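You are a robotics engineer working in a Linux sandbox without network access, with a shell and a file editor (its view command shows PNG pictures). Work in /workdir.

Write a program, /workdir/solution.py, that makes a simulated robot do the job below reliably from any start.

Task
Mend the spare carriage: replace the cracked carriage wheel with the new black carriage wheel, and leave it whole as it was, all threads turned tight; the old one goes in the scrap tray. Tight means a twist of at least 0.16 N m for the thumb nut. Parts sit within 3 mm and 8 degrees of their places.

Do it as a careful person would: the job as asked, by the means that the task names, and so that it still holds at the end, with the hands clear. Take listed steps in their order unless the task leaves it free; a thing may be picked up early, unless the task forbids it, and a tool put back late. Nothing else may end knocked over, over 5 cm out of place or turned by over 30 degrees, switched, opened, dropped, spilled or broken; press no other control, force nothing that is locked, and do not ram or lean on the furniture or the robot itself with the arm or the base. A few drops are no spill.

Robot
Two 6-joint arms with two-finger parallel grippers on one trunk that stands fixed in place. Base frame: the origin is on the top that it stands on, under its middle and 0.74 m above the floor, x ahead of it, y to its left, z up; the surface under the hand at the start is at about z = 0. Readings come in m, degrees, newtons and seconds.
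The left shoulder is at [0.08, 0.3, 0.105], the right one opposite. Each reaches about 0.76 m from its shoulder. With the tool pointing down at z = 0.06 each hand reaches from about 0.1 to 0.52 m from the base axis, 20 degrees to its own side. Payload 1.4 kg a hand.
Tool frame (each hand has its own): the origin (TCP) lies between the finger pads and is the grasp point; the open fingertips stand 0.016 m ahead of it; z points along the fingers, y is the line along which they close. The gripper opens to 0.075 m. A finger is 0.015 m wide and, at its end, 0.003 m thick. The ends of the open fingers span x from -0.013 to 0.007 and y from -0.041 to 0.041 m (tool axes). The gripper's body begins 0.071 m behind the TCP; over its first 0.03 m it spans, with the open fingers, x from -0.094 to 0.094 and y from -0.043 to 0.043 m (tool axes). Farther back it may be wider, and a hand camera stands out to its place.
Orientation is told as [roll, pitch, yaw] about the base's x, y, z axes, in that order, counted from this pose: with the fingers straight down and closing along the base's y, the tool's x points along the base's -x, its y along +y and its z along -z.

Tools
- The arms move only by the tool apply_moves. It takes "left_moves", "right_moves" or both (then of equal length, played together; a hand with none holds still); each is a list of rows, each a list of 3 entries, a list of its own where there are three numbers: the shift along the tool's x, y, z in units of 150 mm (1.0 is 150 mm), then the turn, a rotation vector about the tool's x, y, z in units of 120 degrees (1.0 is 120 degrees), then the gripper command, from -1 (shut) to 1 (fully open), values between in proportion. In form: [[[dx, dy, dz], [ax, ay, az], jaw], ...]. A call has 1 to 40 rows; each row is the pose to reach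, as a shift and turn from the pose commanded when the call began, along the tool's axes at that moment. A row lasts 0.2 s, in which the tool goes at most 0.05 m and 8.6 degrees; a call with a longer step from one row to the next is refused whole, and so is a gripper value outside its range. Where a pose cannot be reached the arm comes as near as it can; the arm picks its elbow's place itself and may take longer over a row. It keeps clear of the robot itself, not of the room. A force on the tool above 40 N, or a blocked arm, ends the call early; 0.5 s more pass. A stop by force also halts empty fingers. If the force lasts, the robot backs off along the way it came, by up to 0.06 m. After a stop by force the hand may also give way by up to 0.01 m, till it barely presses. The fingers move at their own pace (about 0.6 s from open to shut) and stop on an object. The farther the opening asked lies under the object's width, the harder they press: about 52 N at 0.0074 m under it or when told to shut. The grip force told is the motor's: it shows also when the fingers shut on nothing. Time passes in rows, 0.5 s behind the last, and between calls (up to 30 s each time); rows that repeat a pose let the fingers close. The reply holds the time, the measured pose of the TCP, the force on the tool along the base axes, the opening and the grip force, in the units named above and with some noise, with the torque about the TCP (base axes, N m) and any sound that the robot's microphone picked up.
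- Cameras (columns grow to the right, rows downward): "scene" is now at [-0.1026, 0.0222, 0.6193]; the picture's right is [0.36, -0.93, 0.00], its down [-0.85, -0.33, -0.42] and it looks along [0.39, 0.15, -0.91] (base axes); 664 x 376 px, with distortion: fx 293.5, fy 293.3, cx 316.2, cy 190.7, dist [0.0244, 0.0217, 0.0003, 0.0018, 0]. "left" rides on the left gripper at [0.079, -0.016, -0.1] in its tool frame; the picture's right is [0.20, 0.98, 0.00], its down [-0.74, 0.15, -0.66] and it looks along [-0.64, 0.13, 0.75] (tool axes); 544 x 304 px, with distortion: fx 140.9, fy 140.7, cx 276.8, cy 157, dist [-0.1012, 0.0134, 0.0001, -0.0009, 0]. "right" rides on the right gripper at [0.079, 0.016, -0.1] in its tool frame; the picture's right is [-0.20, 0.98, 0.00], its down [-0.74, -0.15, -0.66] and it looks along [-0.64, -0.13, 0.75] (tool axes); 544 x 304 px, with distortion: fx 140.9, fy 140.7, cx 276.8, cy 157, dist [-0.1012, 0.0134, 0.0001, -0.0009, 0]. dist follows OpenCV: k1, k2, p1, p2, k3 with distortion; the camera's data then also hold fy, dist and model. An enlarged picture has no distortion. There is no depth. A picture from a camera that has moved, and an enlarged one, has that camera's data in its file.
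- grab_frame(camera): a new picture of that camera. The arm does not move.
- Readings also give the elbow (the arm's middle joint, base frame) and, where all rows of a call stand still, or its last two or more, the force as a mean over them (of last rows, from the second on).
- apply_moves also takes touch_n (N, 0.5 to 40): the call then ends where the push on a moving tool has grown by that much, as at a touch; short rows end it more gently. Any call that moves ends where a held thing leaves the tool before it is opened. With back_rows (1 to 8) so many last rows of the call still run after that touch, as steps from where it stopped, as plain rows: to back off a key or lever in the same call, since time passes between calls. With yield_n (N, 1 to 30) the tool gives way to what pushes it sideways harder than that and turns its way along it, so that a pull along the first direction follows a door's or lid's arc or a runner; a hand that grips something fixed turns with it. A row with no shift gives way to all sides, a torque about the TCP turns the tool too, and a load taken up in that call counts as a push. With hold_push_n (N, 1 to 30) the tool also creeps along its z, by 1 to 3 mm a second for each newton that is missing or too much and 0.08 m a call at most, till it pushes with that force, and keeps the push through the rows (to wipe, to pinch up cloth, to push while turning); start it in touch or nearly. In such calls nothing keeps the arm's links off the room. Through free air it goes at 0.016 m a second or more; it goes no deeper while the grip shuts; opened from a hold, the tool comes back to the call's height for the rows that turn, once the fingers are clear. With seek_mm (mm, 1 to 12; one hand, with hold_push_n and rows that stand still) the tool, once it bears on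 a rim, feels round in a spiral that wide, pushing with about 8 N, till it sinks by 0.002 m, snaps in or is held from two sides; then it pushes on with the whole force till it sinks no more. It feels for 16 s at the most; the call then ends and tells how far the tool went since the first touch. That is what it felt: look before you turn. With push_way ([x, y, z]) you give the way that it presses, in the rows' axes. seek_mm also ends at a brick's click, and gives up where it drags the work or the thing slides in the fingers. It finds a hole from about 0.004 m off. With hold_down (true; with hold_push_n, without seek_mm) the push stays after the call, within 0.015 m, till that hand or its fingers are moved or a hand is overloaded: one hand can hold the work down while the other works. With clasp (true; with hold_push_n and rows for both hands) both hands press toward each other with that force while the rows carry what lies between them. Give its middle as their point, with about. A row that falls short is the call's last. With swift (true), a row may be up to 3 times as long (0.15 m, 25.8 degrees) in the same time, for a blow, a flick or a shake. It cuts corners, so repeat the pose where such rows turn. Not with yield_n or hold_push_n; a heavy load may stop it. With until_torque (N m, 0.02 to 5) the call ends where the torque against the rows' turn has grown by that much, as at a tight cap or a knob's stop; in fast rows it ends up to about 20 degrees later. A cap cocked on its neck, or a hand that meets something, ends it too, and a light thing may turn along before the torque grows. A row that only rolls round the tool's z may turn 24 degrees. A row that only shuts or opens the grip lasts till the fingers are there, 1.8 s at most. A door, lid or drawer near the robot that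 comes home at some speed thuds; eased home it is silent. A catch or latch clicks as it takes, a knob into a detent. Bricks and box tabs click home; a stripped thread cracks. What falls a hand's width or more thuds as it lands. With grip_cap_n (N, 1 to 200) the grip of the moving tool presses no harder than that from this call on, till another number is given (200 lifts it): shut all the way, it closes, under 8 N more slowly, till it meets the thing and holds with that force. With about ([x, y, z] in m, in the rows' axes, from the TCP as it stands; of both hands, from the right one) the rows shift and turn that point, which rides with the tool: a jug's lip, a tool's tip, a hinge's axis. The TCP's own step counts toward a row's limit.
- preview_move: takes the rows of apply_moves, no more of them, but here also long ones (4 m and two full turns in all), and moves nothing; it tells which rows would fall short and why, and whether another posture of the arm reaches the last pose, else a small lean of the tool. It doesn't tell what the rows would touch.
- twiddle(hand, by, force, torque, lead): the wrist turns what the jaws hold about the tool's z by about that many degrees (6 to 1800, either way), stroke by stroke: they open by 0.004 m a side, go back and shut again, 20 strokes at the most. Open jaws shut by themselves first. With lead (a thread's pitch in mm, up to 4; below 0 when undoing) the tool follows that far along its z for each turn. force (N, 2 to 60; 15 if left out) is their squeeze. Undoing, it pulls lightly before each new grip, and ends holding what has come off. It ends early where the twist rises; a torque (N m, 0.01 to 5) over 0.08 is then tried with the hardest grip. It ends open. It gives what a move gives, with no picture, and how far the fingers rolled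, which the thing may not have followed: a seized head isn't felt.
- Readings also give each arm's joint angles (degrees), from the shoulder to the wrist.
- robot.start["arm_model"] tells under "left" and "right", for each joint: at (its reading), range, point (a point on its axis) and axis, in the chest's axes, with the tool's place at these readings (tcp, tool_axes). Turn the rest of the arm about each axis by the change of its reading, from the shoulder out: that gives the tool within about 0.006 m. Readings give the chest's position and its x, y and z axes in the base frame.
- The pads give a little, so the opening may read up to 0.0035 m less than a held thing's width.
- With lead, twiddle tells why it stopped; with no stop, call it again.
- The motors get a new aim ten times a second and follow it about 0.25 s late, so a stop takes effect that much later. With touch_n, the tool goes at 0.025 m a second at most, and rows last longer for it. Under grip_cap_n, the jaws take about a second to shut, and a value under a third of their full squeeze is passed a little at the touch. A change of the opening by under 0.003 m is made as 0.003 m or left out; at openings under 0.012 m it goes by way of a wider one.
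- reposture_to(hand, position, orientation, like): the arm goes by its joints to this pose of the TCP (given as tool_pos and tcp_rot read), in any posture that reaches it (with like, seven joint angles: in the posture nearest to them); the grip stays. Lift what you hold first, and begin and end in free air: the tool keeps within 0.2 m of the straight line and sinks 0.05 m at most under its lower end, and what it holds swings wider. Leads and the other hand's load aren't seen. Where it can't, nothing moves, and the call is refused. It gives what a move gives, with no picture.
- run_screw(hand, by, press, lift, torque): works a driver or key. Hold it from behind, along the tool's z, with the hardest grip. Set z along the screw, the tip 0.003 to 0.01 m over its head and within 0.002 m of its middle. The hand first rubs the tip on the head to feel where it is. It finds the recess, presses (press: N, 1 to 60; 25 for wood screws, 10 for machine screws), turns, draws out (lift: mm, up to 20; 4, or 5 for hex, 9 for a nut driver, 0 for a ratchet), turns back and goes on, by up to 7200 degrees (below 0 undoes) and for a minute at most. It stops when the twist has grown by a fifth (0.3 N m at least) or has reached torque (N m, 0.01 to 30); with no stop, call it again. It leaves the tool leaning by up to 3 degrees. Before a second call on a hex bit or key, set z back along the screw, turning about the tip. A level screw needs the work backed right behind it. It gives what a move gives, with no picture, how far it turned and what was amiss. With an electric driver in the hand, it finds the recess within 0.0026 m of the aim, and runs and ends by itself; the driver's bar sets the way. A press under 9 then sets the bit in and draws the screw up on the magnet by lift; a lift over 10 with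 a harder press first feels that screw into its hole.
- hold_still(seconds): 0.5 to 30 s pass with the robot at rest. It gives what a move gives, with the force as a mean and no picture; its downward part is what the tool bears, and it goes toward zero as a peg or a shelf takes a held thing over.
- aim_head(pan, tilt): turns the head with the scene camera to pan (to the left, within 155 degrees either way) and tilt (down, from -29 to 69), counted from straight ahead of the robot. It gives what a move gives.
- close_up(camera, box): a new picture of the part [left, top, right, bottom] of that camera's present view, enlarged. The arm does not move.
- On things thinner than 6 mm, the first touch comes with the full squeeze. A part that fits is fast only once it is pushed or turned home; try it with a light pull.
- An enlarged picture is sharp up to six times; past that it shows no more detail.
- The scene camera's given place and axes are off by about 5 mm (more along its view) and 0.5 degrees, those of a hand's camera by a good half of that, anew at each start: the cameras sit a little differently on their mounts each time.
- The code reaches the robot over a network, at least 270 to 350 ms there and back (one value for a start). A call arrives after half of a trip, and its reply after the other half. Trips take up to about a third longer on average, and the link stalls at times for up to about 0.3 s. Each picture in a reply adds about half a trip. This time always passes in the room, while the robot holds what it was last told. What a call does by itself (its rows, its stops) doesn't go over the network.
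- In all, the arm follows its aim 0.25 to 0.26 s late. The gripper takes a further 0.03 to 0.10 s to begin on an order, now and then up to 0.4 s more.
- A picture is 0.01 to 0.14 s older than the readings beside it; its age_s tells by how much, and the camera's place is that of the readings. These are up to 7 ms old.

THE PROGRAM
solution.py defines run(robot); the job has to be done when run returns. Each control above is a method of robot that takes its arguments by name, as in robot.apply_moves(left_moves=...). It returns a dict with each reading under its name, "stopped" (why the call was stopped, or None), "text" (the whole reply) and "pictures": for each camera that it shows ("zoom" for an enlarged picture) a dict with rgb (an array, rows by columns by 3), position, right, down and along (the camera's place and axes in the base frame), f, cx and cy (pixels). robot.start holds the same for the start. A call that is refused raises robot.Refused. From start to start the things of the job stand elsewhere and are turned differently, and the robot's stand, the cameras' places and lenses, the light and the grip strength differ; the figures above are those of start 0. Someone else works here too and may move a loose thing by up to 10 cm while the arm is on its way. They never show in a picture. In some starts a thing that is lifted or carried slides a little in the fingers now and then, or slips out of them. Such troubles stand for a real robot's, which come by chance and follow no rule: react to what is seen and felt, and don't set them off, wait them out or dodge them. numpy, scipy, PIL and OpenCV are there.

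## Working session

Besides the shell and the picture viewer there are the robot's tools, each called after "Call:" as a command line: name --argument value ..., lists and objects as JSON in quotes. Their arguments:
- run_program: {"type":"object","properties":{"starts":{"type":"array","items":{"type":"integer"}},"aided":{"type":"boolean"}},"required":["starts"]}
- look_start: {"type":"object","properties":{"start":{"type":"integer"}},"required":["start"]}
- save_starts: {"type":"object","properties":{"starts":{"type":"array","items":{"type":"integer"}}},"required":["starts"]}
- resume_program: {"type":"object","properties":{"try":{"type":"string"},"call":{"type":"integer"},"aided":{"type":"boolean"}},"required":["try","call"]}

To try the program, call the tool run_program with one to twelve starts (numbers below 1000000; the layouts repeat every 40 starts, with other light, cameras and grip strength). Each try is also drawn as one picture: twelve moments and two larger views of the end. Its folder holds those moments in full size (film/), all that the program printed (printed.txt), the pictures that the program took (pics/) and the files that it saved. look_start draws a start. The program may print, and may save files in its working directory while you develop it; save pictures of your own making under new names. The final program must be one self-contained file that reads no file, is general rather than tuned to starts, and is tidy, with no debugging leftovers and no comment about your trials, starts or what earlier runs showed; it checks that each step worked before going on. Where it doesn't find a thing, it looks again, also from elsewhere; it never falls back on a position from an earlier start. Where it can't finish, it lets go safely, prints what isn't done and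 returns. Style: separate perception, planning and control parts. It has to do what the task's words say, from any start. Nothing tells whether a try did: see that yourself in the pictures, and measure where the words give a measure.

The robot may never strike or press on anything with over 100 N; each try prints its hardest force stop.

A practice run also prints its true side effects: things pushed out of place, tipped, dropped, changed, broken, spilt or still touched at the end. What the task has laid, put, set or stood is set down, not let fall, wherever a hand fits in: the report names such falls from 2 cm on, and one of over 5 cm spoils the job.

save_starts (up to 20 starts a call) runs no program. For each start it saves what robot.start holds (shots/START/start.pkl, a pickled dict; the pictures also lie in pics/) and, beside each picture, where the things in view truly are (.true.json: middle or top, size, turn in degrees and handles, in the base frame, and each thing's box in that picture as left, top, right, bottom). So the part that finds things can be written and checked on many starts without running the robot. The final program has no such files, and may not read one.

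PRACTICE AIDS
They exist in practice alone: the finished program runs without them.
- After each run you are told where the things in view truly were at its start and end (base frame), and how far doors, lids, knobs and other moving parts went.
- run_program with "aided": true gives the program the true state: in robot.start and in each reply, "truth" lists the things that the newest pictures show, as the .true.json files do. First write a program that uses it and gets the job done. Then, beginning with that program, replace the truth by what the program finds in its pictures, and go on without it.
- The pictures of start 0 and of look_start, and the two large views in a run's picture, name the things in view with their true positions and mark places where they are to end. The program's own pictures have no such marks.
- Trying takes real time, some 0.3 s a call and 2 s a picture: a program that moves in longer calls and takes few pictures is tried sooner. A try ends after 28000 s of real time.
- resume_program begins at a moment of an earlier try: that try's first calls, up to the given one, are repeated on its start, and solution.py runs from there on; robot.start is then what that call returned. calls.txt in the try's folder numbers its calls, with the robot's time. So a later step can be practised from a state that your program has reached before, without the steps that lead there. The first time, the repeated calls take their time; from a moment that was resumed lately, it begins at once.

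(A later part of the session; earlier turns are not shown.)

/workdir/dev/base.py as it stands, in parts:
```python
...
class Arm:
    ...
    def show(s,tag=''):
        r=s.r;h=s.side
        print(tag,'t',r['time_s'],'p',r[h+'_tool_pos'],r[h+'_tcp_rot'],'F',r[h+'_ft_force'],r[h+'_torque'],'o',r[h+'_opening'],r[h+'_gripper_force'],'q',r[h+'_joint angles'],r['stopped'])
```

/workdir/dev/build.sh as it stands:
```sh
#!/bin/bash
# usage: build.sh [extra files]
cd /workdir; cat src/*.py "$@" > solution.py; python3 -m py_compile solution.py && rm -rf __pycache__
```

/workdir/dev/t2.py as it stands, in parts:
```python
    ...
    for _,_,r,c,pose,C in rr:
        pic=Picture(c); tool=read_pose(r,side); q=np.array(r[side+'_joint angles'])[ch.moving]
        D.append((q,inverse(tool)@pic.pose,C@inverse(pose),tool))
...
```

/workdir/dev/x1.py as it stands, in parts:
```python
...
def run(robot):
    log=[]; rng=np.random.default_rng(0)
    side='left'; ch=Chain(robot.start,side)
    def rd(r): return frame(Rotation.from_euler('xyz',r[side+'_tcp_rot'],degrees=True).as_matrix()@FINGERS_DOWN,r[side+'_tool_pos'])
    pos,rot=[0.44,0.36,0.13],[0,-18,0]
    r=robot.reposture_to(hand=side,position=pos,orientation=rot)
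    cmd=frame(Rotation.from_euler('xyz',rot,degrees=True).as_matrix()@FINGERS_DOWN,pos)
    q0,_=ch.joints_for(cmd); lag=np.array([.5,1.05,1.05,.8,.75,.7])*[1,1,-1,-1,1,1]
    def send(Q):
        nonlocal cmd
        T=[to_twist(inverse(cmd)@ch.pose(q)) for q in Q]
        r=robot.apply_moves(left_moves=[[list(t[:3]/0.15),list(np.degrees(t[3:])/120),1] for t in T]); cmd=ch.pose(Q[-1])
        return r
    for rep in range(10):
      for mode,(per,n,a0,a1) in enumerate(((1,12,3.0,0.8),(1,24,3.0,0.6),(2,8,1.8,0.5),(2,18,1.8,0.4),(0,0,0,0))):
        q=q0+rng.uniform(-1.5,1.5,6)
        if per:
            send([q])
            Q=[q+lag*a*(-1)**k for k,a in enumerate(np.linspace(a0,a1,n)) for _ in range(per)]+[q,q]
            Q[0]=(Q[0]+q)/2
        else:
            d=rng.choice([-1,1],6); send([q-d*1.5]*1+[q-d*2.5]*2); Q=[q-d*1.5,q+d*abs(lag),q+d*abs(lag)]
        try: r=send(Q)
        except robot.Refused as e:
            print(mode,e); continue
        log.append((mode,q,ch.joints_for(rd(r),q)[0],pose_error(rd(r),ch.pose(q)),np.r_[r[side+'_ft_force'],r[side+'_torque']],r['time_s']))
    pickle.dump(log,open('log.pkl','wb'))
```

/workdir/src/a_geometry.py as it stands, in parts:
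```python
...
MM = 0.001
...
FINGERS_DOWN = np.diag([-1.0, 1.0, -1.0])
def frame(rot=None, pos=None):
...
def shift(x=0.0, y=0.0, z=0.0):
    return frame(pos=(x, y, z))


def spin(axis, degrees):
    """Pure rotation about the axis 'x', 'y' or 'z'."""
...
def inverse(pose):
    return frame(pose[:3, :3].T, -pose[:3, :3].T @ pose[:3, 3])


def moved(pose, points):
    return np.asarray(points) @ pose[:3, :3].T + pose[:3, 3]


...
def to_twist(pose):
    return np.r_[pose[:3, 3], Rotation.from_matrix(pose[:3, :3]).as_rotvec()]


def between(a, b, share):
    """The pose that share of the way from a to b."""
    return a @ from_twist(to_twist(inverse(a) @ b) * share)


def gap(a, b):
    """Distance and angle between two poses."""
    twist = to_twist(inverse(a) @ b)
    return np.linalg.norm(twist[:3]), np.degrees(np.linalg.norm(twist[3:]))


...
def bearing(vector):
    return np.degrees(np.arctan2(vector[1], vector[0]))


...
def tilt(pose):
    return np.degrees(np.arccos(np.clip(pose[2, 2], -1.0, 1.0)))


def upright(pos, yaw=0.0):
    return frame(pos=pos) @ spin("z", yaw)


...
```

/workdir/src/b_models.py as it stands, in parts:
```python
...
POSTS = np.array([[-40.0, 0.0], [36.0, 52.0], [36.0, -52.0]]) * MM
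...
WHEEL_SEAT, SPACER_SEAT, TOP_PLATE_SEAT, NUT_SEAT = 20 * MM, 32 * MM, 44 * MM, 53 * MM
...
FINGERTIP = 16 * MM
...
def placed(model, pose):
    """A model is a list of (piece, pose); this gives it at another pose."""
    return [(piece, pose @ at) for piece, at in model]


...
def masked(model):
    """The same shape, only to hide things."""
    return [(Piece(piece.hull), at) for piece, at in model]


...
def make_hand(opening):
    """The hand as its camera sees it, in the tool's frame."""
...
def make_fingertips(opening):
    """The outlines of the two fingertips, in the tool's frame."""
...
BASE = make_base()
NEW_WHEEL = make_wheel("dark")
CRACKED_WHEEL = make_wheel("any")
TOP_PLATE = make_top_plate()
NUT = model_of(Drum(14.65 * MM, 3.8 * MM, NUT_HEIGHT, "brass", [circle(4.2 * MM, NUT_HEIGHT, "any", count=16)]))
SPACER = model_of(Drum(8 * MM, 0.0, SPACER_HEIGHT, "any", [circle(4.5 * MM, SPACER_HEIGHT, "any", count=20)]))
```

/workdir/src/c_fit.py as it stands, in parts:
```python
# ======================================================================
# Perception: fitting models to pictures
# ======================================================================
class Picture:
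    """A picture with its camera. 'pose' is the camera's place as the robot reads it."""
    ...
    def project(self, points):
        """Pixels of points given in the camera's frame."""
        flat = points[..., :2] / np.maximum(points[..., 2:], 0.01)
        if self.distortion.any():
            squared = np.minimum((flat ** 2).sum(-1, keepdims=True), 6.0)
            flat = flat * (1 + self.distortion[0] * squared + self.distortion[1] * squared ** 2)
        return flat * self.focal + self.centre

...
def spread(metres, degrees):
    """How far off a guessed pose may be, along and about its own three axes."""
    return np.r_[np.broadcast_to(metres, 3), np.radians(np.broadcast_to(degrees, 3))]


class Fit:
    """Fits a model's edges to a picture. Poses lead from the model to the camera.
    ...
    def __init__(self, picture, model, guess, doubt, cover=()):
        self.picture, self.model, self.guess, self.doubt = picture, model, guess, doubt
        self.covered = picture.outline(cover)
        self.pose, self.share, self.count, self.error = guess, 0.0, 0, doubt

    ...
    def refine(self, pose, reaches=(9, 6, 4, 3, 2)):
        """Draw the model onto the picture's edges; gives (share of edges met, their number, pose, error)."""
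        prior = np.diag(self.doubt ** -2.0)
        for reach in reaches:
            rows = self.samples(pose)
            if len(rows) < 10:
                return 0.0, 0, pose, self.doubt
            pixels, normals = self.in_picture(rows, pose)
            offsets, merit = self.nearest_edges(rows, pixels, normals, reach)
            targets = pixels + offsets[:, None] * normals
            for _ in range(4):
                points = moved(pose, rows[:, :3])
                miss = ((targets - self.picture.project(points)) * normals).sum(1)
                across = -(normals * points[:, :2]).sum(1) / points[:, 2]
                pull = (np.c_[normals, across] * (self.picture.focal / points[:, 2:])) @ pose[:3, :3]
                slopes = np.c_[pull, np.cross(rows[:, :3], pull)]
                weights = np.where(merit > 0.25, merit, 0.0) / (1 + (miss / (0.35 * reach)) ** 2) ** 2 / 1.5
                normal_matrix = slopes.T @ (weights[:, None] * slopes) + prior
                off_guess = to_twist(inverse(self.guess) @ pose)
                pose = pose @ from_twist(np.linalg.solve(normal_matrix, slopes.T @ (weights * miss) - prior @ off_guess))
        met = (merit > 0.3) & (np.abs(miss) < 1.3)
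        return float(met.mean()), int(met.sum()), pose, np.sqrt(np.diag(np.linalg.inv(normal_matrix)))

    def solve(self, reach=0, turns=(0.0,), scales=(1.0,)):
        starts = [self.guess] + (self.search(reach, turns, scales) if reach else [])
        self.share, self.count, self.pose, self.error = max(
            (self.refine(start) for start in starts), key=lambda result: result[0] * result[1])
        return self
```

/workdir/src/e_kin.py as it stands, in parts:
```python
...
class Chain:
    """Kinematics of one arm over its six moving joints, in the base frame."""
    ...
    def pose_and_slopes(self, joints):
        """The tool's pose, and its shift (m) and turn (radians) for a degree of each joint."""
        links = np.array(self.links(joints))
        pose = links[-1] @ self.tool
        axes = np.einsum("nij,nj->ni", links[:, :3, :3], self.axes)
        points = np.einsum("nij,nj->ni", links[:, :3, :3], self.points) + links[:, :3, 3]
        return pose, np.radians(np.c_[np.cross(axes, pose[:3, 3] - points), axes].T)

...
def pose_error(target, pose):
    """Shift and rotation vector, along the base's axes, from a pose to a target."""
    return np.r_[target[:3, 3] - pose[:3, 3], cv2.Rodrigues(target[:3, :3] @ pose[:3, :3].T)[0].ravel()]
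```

```bash
cd /workdir
python3 - <<'EOF'
p='/workdir/src/c_fit.py'; s=open(p).read()
s=s.replace("self.pose, self.share, self.count, self.error = guess, 0.0, 0, doubt","self.pose, self.share, self.count, self.covariance = guess, 0.0, 0, np.diag(doubt ** 2)")
s=s.replace("return 0.0, 0, pose, self.doubt","return 0.0, 0, pose, np.diag(self.doubt ** 2)")
s=s.replace("pose, np.sqrt(np.diag(np.linalg.inv(normal_matrix)))","pose, np.linalg.inv(normal_matrix)")
s=s.replace("self.share, self.count, self.pose, self.error = max(","self.share, self.count, self.pose, self.covariance = max(")
s=s.replace("their number, pose, error)","their number, pose, covariance)")
open(p,'w').write(s)
EOF
cat > src/g_arm.py <<'EOF'

# ======================================================================
# Control: one arm
# ======================================================================

class Trouble(Exception):
    """A step did not work."""


class Drift:
    """Learns how far the tool truly lies from where it is read.

    A Gaussian process: offsets of the joints, the tool and the base, a part that
    varies smoothly with the posture, and a part that fades as the joints move on.
    """

    JOINT_OFFSETS = np.array([1.0, 1.5, 1.5, 2.0, 2.0, 4.0])
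    BY_POSTURE = np.diag(spread(1.2 * MM, 0.2) ** 2)
    FADING = np.diag(spread(0.6 * MM, 0.1) ** 2)
    POSTURE_SPAN = np.array([30.0, 25.0, 35.0, 35.0, 30.0, 80.0])
    MEMORY = 90

    def __init__(self, chain):
        self.chain, self.records, self.weights, self.travel = chain, [], None, 0.0

    def causes(self, joints):
        pose, slopes = self.chain.pose_and_slopes(joints)
        tool = np.kron(np.eye(2), pose[:3, :3]) * spread(2 * MM, 0.7)
        return np.c_[slopes * self.JOINT_OFFSETS, tool, np.eye(6)[:, :3] * 4 * MM]

    def kinship(self, joints, travel, causes):
        """Covariance of one error with all recorded ones (6 x 6n)."""
        near = np.exp(-0.5 * (((self.joints - joints) / self.POSTURE_SPAN) ** 2).sum(1))
        recent = np.exp(-np.abs(self.travels - travel) / 25.0)
        return causes @ self.all_causes.T + np.kron(near, self.BY_POSTURE) + np.kron(recent, self.FADING)

    def add(self, joints, error, covariance):
        self.records = self.records[1 - self.MEMORY:] + [(joints, self.travel, self.causes(joints), error, covariance)]
        joints, travels, causes, errors, covariances = zip(*self.records)
        self.joints, self.travels, self.all_causes = np.array(joints), np.array(travels), np.vstack(causes)
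        matrix = np.vstack([self.kinship(*record[:3]) for record in self.records])
        for i, covariance in enumerate(covariances):
            matrix[6 * i:6 * i + 6, 6 * i:6 * i + 6] += covariance + np.diag(spread(0.1 * MM, 0.05) ** 2)
        self.weights = np.linalg.solve(matrix, np.concatenate(errors))

    def error(self, joints):
        if not self.records:
            return np.zeros(6)
        return self.kinship(joints, self.travel, self.causes(joints)) @ self.weights


def corrected(pose, error):
    return frame(cv2.Rodrigues(error[3:])[0] @ pose[:3, :3], pose[:3, 3] + error[:3])


class Arm:
    """Moves one arm in true poses, making up for its joints' friction and its readings' drift."""

    FULL_OPENING = 0.075
    ROW_SHIFT, ROW_TURN, CALL_ROWS = 0.046, 8.3, 40

    def __init__(self, robot, side):
        self.robot, self.side, self.chain = robot, side, Chain(robot.start, side)
        self.drift = Drift(self.chain)
        self.jaw, self.joints = 1.0, self.chain.rest
        self.take_reading(robot.start)
        self.aim, self.play, self.in_step = self.read, np.zeros(6), False
        self.wide = Picture(robot.start["pictures"][side])
        self.read_mount = inverse(self.read) @ self.wide.pose
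        self.mount, self.calibrated = self.read_mount, False

    # ---- state

    def take_reading(self, reply):
        def value(name):
            return reply[self.side + "_" + name]
        self.reply, self.stopped = reply, reply.get("stopped")
        self.read = frame(Rotation.from_euler("xyz", value("tcp_rot"), degrees=True).as_matrix() @ FINGERS_DOWN,
                          value("tool_pos"))
        joints = self.chain.joints_for(self.read, np.array(value("joint angles"), float)[self.chain.moving])[0]
        self.drift.travel += np.abs(joints - self.joints).sum()
        self.joints, self.opening, self.squeeze = joints, value("opening"), value("gripper_force")
        self.force, self.torque = np.array(value("ft_force"), float), np.array(value("torque"), float)

    @property
    def tool(self):
        """The true pose of the tool, as far as it is known."""
        return corrected(self.read, self.drift.error(self.joints))

    @property
    def camera(self):
        return self.tool @ self.mount

    def joints_for(self, tool, seed=None):
        """The joint readings that bring the tool truly to a pose, and how far they fall short."""
        joints = self.chain.joints_for(tool)[0] if seed is None else seed
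        for _ in range(3):
            before = joints
            joints, short = self.chain.joints_for(corrected(tool, -self.drift.error(joints)), joints)
            if np.abs(joints - before).max() < 3.0:
                break
        return joints, short

    def tool_at(self, joints):
        return corrected(self.chain.pose(joints), self.drift.error(joints))

    def lag(self, joints):
        """How far each joint trails its command; it grows with the weight that the joint bears."""
        reach = np.linalg.norm(self.chain.pose(joints)[:2, 3] - self.chain.foot)
        return np.array([0.45, np.interp(reach, (0.19, 0.43), (0.55, 1.15)), 1.05, 0.8, 0.7, 0.7])

    # ---- moves

    def send(self, commands, jaws=None, **options):
        """Command a list of joint postures, one a row. False if the robot stopped early."""
        jaws = [self.jaw] * len(commands) if jaws is None else jaws
        rows, last = [], self.aim
        for joints, jaw in zip(commands, jaws):
            pose = self.chain.pose(joints)
            distance, angle = gap(last, pose)
            parts = int(max(distance / self.ROW_SHIFT, angle / self.ROW_TURN)) + 1
            rows += [(between(last, pose, k / parts), jaw) for k in range(1, parts + 1)]
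            last = pose
        for first in range(0, len(rows), self.CALL_ROWS):
            batch = rows[first:first + self.CALL_ROWS]
            twists = [to_twist(inverse(self.aim) @ pose) for pose, _ in batch]
            moves = [[(twist[:3] / 0.15).tolist(), (np.degrees(twist[3:]) / 120).tolist(), float(jaw)]
                     for twist, (_, jaw) in zip(twists, batch)]
            self.take_reading(self.robot.apply_moves(**{self.side + "_moves": moves}, **options))
            self.aim, self.jaw = batch[-1]
            if self.stopped:
                self.aim, self.play, self.in_step = self.read, np.zeros(6), False
                return False
        return True

    def get_in_step(self):
        """In free air, give the arm an absolute command, so that later relative ones are exact."""
        angles = Rotation.from_matrix(self.read[:3, :3] @ FINGERS_DOWN).as_euler("xyz", degrees=True)
        aim = self.read
        try:
            self.take_reading(self.robot.reposture_to(hand=self.side, position=aim[:3, 3].tolist(), orientation=angles.tolist()))
        except self.robot.Refused:
            return
        self.aim, self.play, self.in_step = aim, np.zeros(6), True

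    def follow(self, postures, jaws=None, **options):
        """Lead the joints through postures, each command ahead of its joint by the joint's lag."""
        commands, last, lag = [], self.joints, self.lag(postures[-1])
        for joints in postures:
            self.play = np.clip(self.play + 8.0 * (joints - last), -lag, lag)
            commands.append(joints + self.play)
            last = joints
        return self.send(commands, jaws, **options)

    def postures(self, tools):
        """Joint postures for a run of nearby true poses."""
        out, joints = [], self.joints
        for tool in tools:
            joints = self.joints_for(tool, joints)[0]
            out.append(joints)
        return out

    def glide(self, tool, pace=8 * MM, start=None, **options):
        """Go in a straight line; 'pace' is the way of one row."""
        start = self.tool if start is None else start
        distance, angle = gap(start, tool)
        rows = int(max(distance / pace, angle / 6.0)) + 1
        return self.follow(self.postures([between(start, tool, k / rows) for k in range(1, rows + 1)] + [tool]), **options)

    def settle(self, tool, rows=18, strength=2.8, start=None):
        """Shake off the joints' friction with a fading tremor round a pose (or on the way to it)."""
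        end = self.joints_for(tool, self.joints)[0]
        first = end if start is None else self.joints_for(start, self.joints)[0]
        tremor = self.lag(end) * (1, 1, -1, -1, 1, 1)
        sizes = np.linspace(strength, 0.7, rows) * (-1) ** np.arange(rows)
        sizes[0] /= 2
        shares = np.minimum(1.0, np.arange(1, rows + 1) / (0.6 * rows))
        self.play = np.zeros(6)
        return self.send([first + share * (end - first) + size * tremor for share, size in zip(shares, sizes)] + [end])

    def jaw_for(self, opening):
        return float(np.clip(2 * opening / self.FULL_OPENING - 1, -1, 1))

    def set_jaw(self, jaw, rows=3, **options):
        """Open or shut the fingers with the arm at rest."""
        self.jaw = jaw
        moves = [[[0.0, 0.0, 0.0], [0.0, 0.0, 0.0], float(jaw)]] * rows
        self.take_reading(self.robot.apply_moves(**{self.side + "_moves": moves}, **options))

    # ---- the hand camera

    def close_up(self, points, margin=10, least=90, most=380):
        """An enlarged picture round points given in the camera's frame."""
        points = points[points[:, 2] > 0.25 * np.linalg.norm(points, axis=1)]
        if not len(points):
            raise Trouble("the thing to look at is out of the hand camera's view")
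        return close_up(self.robot, self.side, self.wide, points, margin, least, most)

    def cover(self, held=()):
        """What hides the view: the hand, and a model (in the tool's frame) of what it holds."""
        return placed(make_hand(max(self.opening, 0.0)) + list(held), inverse(self.mount))

    def calibrate(self):
        """Find how the camera sits on the hand from the fingertips' outlines."""
        guess = inverse(self.read_mount)
        tips = np.array([(0.0, side * self.opening / 2, z) for side in (1, -1) for z in (-10 * MM, FINGERTIP)])
        fit = Fit(self.close_up(moved(guess, tips), margin=14), make_fingertips(self.opening), guess, spread(4 * MM, 0.3))
        self.calibrated = fit.solve(30, scales=(0.96, 1.0, 1.04)).share > 0.85
        if self.calibrated:
            self.mount = inverse(fit.pose)
        return self.calibrated

    def learn_pose(self, fit, thing):
        """Take in a fit of a thing whose pose is known: it tells where the tool truly is."""
        tool = thing @ inverse(fit.pose) @ inverse(self.mount)
        lever = moved(inverse(thing), tool[:3, 3])
        spreading = np.kron(np.eye(2), thing[:3, :3]) @ np.block(
            [[np.eye(3), np.cross(np.eye(3), lever).T], [np.zeros((3, 3)), np.eye(3)]])
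        self.drift.add(self.joints, pose_error(tool, self.read), 2.0 * spreading @ fit.covariance @ spreading.T)


def close_up(robot, camera, wide, points, margin, least, most):
    """An enlarged picture of the part of a camera's view that holds points (in its frame)."""
    size = np.array([wide.width, wide.height], float)
    pixels = np.clip(wide.project(points), 0, size)
    low, high = pixels.min(0) - margin, pixels.max(0) + margin
    half = np.clip(((high - low) / size).max() * size[0], least, most) * size / size[0] / 2
    middle = np.clip((low + high) / 2, half, size - half)
    box = [int(round(v)) for v in (*(middle - half), *(middle + half))]
    return Picture(robot.close_up(camera=camera, box=box)["pictures"]["zoom"])

EOF
cat > dev/dbg.py <<'EOF'

import pickle, time
np.set_printoptions(precision=2,suppress=True,linewidth=220)
_LOG=open('log.txt','w')
def log(*a):
    print(*[round(float(x),3) if isinstance(x,(float,np.floating)) else x for x in a],file=_LOG,flush=True)
def true_carriage(T):
    nuts=np.array([x['centre'] for x in T if x['name']=='thumb nut']); yaw=[x['yaw'] for x in T if x['name']=='top plate'][0]+90
    c=nuts.mean(0)[:2]-spin('z',yaw)[:2,:2]@POSTS.mean(0)
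    return upright([*c,0],yaw)
EOF
cat > dev/x2.py <<'EOF'
def grip_pose(point,yaw,lean,depth):
    return upright(point,yaw)@spin('y',-lean)@frame(FINGERS_DOWN)@shift(z=-depth)
def run(robot):
    C=true_carriage(robot.start['truth']); side='left' if C[1,3]>0 else 'right'
    a=Arm(robot,side); a.get_in_step(); log('sync',a.reply['text'][-300:],a.in_step)
    log('cal',a.calibrate(),to_twist(inverse(a.read_mount)@a.mount)*1e3)
    def model(nut=True):
        m=list(BASE)
        for i,p in enumerate(POSTS):
            m+=placed(masked(CRACKED_WHEEL) if i==0 else NEW_WHEEL,shift(*p,WHEEL_SEAT))+placed(masked(SPACER),shift(*p,SPACER_SEAT))
        m+=placed(TOP_PLATE,shift(z=TOP_PLATE_SEAT))
        for i,p in enumerate(POSTS): m+=placed(NUT if nut or i else masked(NUT),shift(*p,NUT_SEAT))
        return m
    pts=np.array([[x,y,0.008] for x in (-.062,.062) for y in (-.075,.075)]+[[*p,.067] for p in POSTS])
    def look(reach=20,nut=True):
        g=inverse(a.camera)@C; before=a.tool
        pic=a.close_up(moved(g,pts))
        f=Fit(pic,model(nut),g,spread(.02,6),a.cover()).solve(reach,(-4,0,4) if reach>30 else (0,))
        if f.share>.6: a.learn_pose(f,C)
        log('  look',f.share,f.count,'surprise',pose_error(a.tool,before)*[1e3,1e3,1e3,57,57,57])
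    def nutpose(z):
        g=inverse(a.camera)@C@shift(*POSTS[0],z)
        pic=a.close_up(moved(g,NUT[0][0].hull))
        f=Fit(pic,NUT,g,spread(.004,(3,3,.01)),a.cover()).solve(24)
        N=inverse(C)@a.camera@f.pose
        log('  nut',f.share,f.count,(N[:3,3]-[*POSTS[0],0])*1e3,'tilt',tilt(N))
        return N[2,3]
    def state(tag,target):
        log(tag,'t',a.reply['time_s'],'err',pose_error(a.tool,target)*[1e3,1e3,1e3,57,57,57],'F',a.force,'T',a.torque,'o',a.opening*1e3,a.squeeze,a.stopped,a.reply['text'][a.reply['text'].find('head pan')+28:])
    P=moved(C,[*POSTS[0],0.0614]); az=bearing(P[:2]-a.chain.foot); lean=10; depth=0.0096
    G=lambda yaw,dz=0: grip_pose(P+[0,0,dz],az+yaw,lean,depth)
    a.glide(shift(z=.02)@a.tool,.02); a.glide(G(0,.05),.03); look(70); a.glide(G(0,.04)); look()
    a.jaw=a.jaw_for(.046); a.glide(G(-45,.025)); look(); state('hover',G(-45,.025))
    a.glide(G(-45,0),.005); state('down',G(-45)); look(); a.settle(G(-45)); state('settled',G(-45)); look(); z=nutpose(NUT_SEAT)
    z0=z
    for k in range(30):
        dz=z-z0
        a.set_jaw(-1,1); state(f'--- {k} shut',G(-45,dz))
        a.follow(a.postures([G(y,dz) for y in np.linspace(-45,45,15)[1:]]+[G(45,dz)])); state('turned',G(45,dz))
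        if k<3: look(0,False)
        a.set_jaw(a.jaw_for(.046),1)
        a.follow(a.postures([G(y,dz) for y in np.linspace(45,-45,14)[1:]]+[G(-45,dz)])); state('back',G(-45,dz))
        look(0,False); z=nutpose(z)
        if k%2==0: a.settle(G(-45,z-z0),12)
EOF
dev/build.sh dev/dbg.py dev/x2.py
```

```text
(no output)
```

Call:
run_program --starts '[0]' --aided true

```text
start 0: the program ran to its end; ended at 426 s after 212 calls; force stops 0; side effects: none; picture: runs/008_start0/film.png
truly, at the start (base frame, m): wheel spacer middle [0.32, -0.07, 0.014], turned -90.0 degrees; wheel spacer middle [0.32, -0.07, 0.038], turned -90.0 degrees; black carriage wheel middle [0.244, -0.195, 0.006], turned 102.0 degrees; wheel spacer middle [0.396, -0.018, 0.014], turned -90.0 degrees; wheel spacer middle [0.396, -0.018, 0.038], turned -90.0 degrees; black carriage wheel middle [0.396, -0.018, 0.026], turned -90.0 degrees; black carriage wheel middle [0.396, -0.122, 0.026], turned -90.0 degrees; top plate middle [0.358, -0.07, 0.058], turned -90.0 degrees; thumb nut middle [0.32, -0.07, 0.06], turned -90.0 degrees; thumb nut middle [0.396, -0.018, 0.06], turned -90.0 degrees; thumb nut middle [0.396, -0.122, 0.06], turned -90.0 degrees; cracked carriage wheel middle [0.32, -0.07, 0.026], turned -90.0 degrees; scrap tray top [0.383, 0.191, 0.004], turned -100.0 degrees; scrap tray middle [0.383, 0.191, 0.015], turned -100.0 degrees; carriage plate middle [0.36, -0.07, 0.032], turned -90.0 degrees; work gloves middle [0.654, 0.428, 0.013], turned -80.0 degrees
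truly, at the end (base frame, m): black carriage wheel middle [0.244, -0.195, 0.006], turned 102.0 degrees; wheel spacer middle [0.395, -0.018, 0.014], turned -88.0 degrees; wheel spacer middle [0.395, -0.018, 0.038], turned -88.0 degrees; black carriage wheel middle [0.395, -0.018, 0.026], turned -88.0 degrees; wheel spacer middle [0.396, -0.122, 0.014], turned -89.0 degrees; wheel spacer middle [0.396, -0.122, 0.038], turned -89.0 degrees; black carriage wheel middle [0.396, -0.122, 0.026], turned -89.0 degrees; top plate middle [0.357, -0.071, 0.058], turned -89.0 degrees; thumb nut middle [0.32, -0.071, 0.067], turned 65.0 degrees; thumb nut middle [0.395, -0.018, 0.06], turned -89.0 degrees; thumb nut middle [0.397, -0.122, 0.06], turned -89.0 degrees; cracked carriage wheel middle [0.32, -0.071, 0.026], turned -87.0 degrees; scrap tray top [0.383, 0.191, 0.004], turned -100.0 degrees; carriage plate middle [0.36, -0.07, 0.032], turned -89.0 degrees; scrap tray middle [0.383, 0.191, 0.015], turned -100.0 degrees; leaflet middle [0.618, -0.019, 0.133], turned -103.0 degrees
```

```bash
cd /workdir; f=$(ls -d runs/* | tail -1); head -45 $f/log.txt | cut -c1-200; echo ...; grep -E "nut" $f/log.txt | cut -c1-70
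```

```text
sync e: [0.0, 0.02, -0.01]
right_opening: 0.0749
right_gripper_force: 0.1
right_joint angles: [0.6, 25.8, 0.0, 73.7, 81.6, 89.5, -0.3]
right_elbow: [0.195, -0.299, 0.3429]
chest position: [-0.0001, 0.0001, 0.105]
chest axes: [[1.0, 0.0, 0.0], [0.0, 1.0, 0.0], [0.0, 0.0, 1.0]]
head pan, tilt: [21.2, 65.4] True
cal True [-1.62 -0.9  -1.71  0.98 -1.89 -0.21]
  look 0.972 412 surprise [-3.18 -5.72 -0.39 -1.33  1.23 -5.62]
  look 0.979 422 surprise [ 1.75 -1.24 -0.41 -0.09 -0.01 -0.13]
  look 0.965 300 surprise [ 0.44  0.96 -0.48 -0.15 -0.11  0.01]
hover t 10.9 err [-2.13 -1.26 -3.21 -0.83  0.24  0.16] F [2.7 3.2 0.4] T [ 0.04 -0.01  0.03] o 45.9 0.1 None 
down t 13.5 err [-0.38 -0.63 -1.12  0.05  0.35 -0.5 ] F [-0.4 -0.1  2.1] T [-0.07  0.04 -0.01] o 45.9 0.1 None 
  look 0.96 262 surprise [ 0.02 -0.48  0.57 -0.03 -0.02  0.07]
settled t 18.8 err [-1.2  -1.44 -2.04 -0.18  0.34  0.13] F [-0.5 -1.5 -0.8] T [ 0.03  0.01 -0.03] o 45.9 0.1 None 
  look 0.951 255 surprise [ 0.11 -0.29 -0.29  0.01  0.02  0.  ]
  nut 0.903 56 [-0.06  0.02 53.39] tilt 0.628
--- 0 shut t 21.2 err [-1.08 -0.53 -2.14  0.12  0.38  0.28] F [-0.1 -0.5  0. ] T [-0.05  0.05  0.02] o 29.4 52.4 None 
turned t 25.1 err [ 0.22  2.64 -0.85  0.37  0.02 -0.25] F [-1.8 -1.2 -0.2] T [ 0.11 -0.1  -0.07] o 26.7 52.7 None 
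  look 0.899 231 surprise [-0.43 -0.69  0.3  -0.02  0.09 -0.4 ]
back t 30.7 err [-1.83 -2.15 -3.49 -0.66  0.56  0.08] F [3.3 3.7 0.2] T [ 0.04 -0.01  0.05] o 45.5 0.1 None 
  look 0.947 198 surprise [-0.01  0.74 -0.53  0.1  -0.06 -0.32]
  nut 0.952 59 [-0.04  0.21 53.35] tilt 0.612
--- 1 shut t 36.6 err [-0.24  0.81 -3.48  0.32  0.45  0.21] F [-0.3 -1.   0.1] T [0.06 0.1  0.03] o 29.0 51.7 None 
turned t 40.5 err [-0.13  1.57 -0.61  0.13  0.07 -0.11] F [-1.5 -1.6  0.1] T [ 0.03 -0.06 -0.07] o 27.1 52.3 None 
  look 0.89 226 surprise [-0.06  0.09  0.14 -0.02  0.04 -0.14]
back t 46.5 err [-2.47 -3.49 -2.94 -0.71  0.63 -0.03] F [ 2.4  3.5 -0.5] T [ 0.07 -0.02  0.03] o 45.9 0.2 None 
  look 0.962 203 surprise [ 0.06  0.49 -0.41  0.06 -0.08 -0.25]
  nut 0.903 56 [ 0.27 -0.32 53.6 ] tilt 1.005
--- 2 shut t 48.9 err [-2.06  0.07 -3.51  0.13  0.57 -0.24] F [3.1 4.1 1.4] T [-0.06  0.01  0.16] o 29.0 52.2 None 
turned t 53.0 err [-0.4  -1.82 -0.96 -0.81  0.15 -0.09] F [-3.6 -3.1 -2.7] T [ 0.07 -0.39 -0.1 ] o 27.1 52.3 None 
  look 0.907 223 surprise [ 0.07 -0.18  0.14 -0.03  0.03 -0.1 ]
back t 58.7 err [-2.2  -3.81 -3.41 -0.6   0.79  0.07] F [ 3.1  3.5 -0.9] T [0.06 0.   0.04] o 46.2 0.1 None 
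  look 0.957 202 surprise [ 0.08  0.38 -0.34  0.03 -0.06 -0.18]
  nut 0.855 53 [ 0.22 -0.01 53.64] tilt 0.688
--- 3 shut t 65.1 err [-1.96  1.   -4.01  0.32  0.56  0.33] F [-1.8 -0.7  0. ] T [0.05 0.06 0.11] o 29.0 51.7 None 
turned t 69.0 err [-0.25 -1.65 -0.58 -0.74  0.18 -0.06] F [-1.3 -2.  -0.6] T [ 0.15 -0.33 -0.07] o 27.1 50.7 None 
back t 74.2 err [-2.29 -2.9  -3.15 -0.79  0.65  0.26] F [ 3.1  3.3 -0.2] T [ 0.05 -0.05  0.05] o 46.2 0.0 None 
  look 0.957 202 surprise [-0.29  0.29 -0.26  0.01 -0.04 -0.14]
  nut 0.855 53 [ 0.52 -0.03 53.94] tilt 0.862
--- 4 shut t 76.7 err [-2.78  0.17 -3.32  0.1   0.63 -0.13] F [3.3 5.6 1. ] T [0.   0.05 0.19] o 29.0 52.4 None 
turned t 80.8 err [-0.26 -1.84 -1.29 -0.75  0.08 -0.09] F [-3.  -3.4 -0.5] T [ 0.12 -0.46 -0.09] o 27.1 51.9 None 
back t 86.0 err [-3.25 -3.4  -3.88 -0.91  0.82  0.09] F [2.9 4.  0.4] T [0.04 0.   0.03] o 46.2 0.0 None 
  look 0.924 195 surprise [-0.13  0.29 -0.48 -0.01 -0.04 -0.11]
...
  nut 0.903 56 [-0.06  0.02 53.39] tilt 0.628
  nut 0.952 59 [-0.04  0.21 53.35] tilt 0.612
  nut 0.903 56 [ 0.27 -0.32 53.6 ] tilt 1.005
  nut 0.855 53 [ 0.22 -0.01 53.64] tilt 0.688
  nut 0.855 53 [ 0.52 -0.03 53.94] tilt 0.862
  nut 0.968 60 [ 0.14  0.07 54.42] tilt 0.607
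  nut 0.887 55 [ 0.4  -0.04 54.38] tilt 0.263
  nut 0.887 55 [ 0.24  0.05 54.98] tilt 0.492
  nut 0.855 53 [ 0.23  0.04 55.27] tilt 0.602
  nut 0.903 56 [ 0.46  0.33 55.74] tilt 0.546
  nut 0.871 54 [ 0.4   0.11 55.86] tilt 0.801
  nut 0.806 50 [ 0.38 -0.03 56.07] tilt 0.63
  nut 0.855 53 [ 0.06  0.13 56.61] tilt 0.645
  nut 0.839 52 [ 0.48  0.03 56.58] tilt 0.759
  nut 0.855 53 [ 0.15  0.35 57.1 ] tilt 0.603
  nut 0.903 56 [-0.02  0.2  57.71] tilt 0.536
  nut 0.887 55 [ 0.37  0.04 57.74] tilt 0.77
  nut 0.823 51 [ 0.57  0.19 57.81] tilt 0.752
  nut 0.79 49 [ 0.51  0.14 58.18] tilt 0.699
  nut 0.871 54 [ 0.33  0.14 58.65] tilt 0.939
  nut 0.871 54 [ 0.38  0.15 58.97] tilt 0.668
  nut 0.903 56 [ 0.67  0.48 59.39] tilt 0.793
  nut 0.823 51 [ 0.3   0.11 59.49] tilt 0.682
  nut 0.887 55 [ 0.03  0.37 60.  ] tilt 0.786
  nut 0.855 53 [ 0.53  0.31 60.07] tilt 0.903
  nut 0.806 50 [-0.33  2.14 60.24] tilt 0.937
  nut 0.855 53 [-0.23 -0.02 60.52] tilt 0.784
  nut 0.839 52 [ 1.35  0.75 60.37] tilt 0.914
  nut 0.79 49 [ 0.41  0.59 60.2 ] tilt 0.868
  nut 0.79 49 [ 0.24  0.6  60.23] tilt 0.869
  nut 0.871 54 [ 0.08  0.02 60.29] tilt 0.498
```

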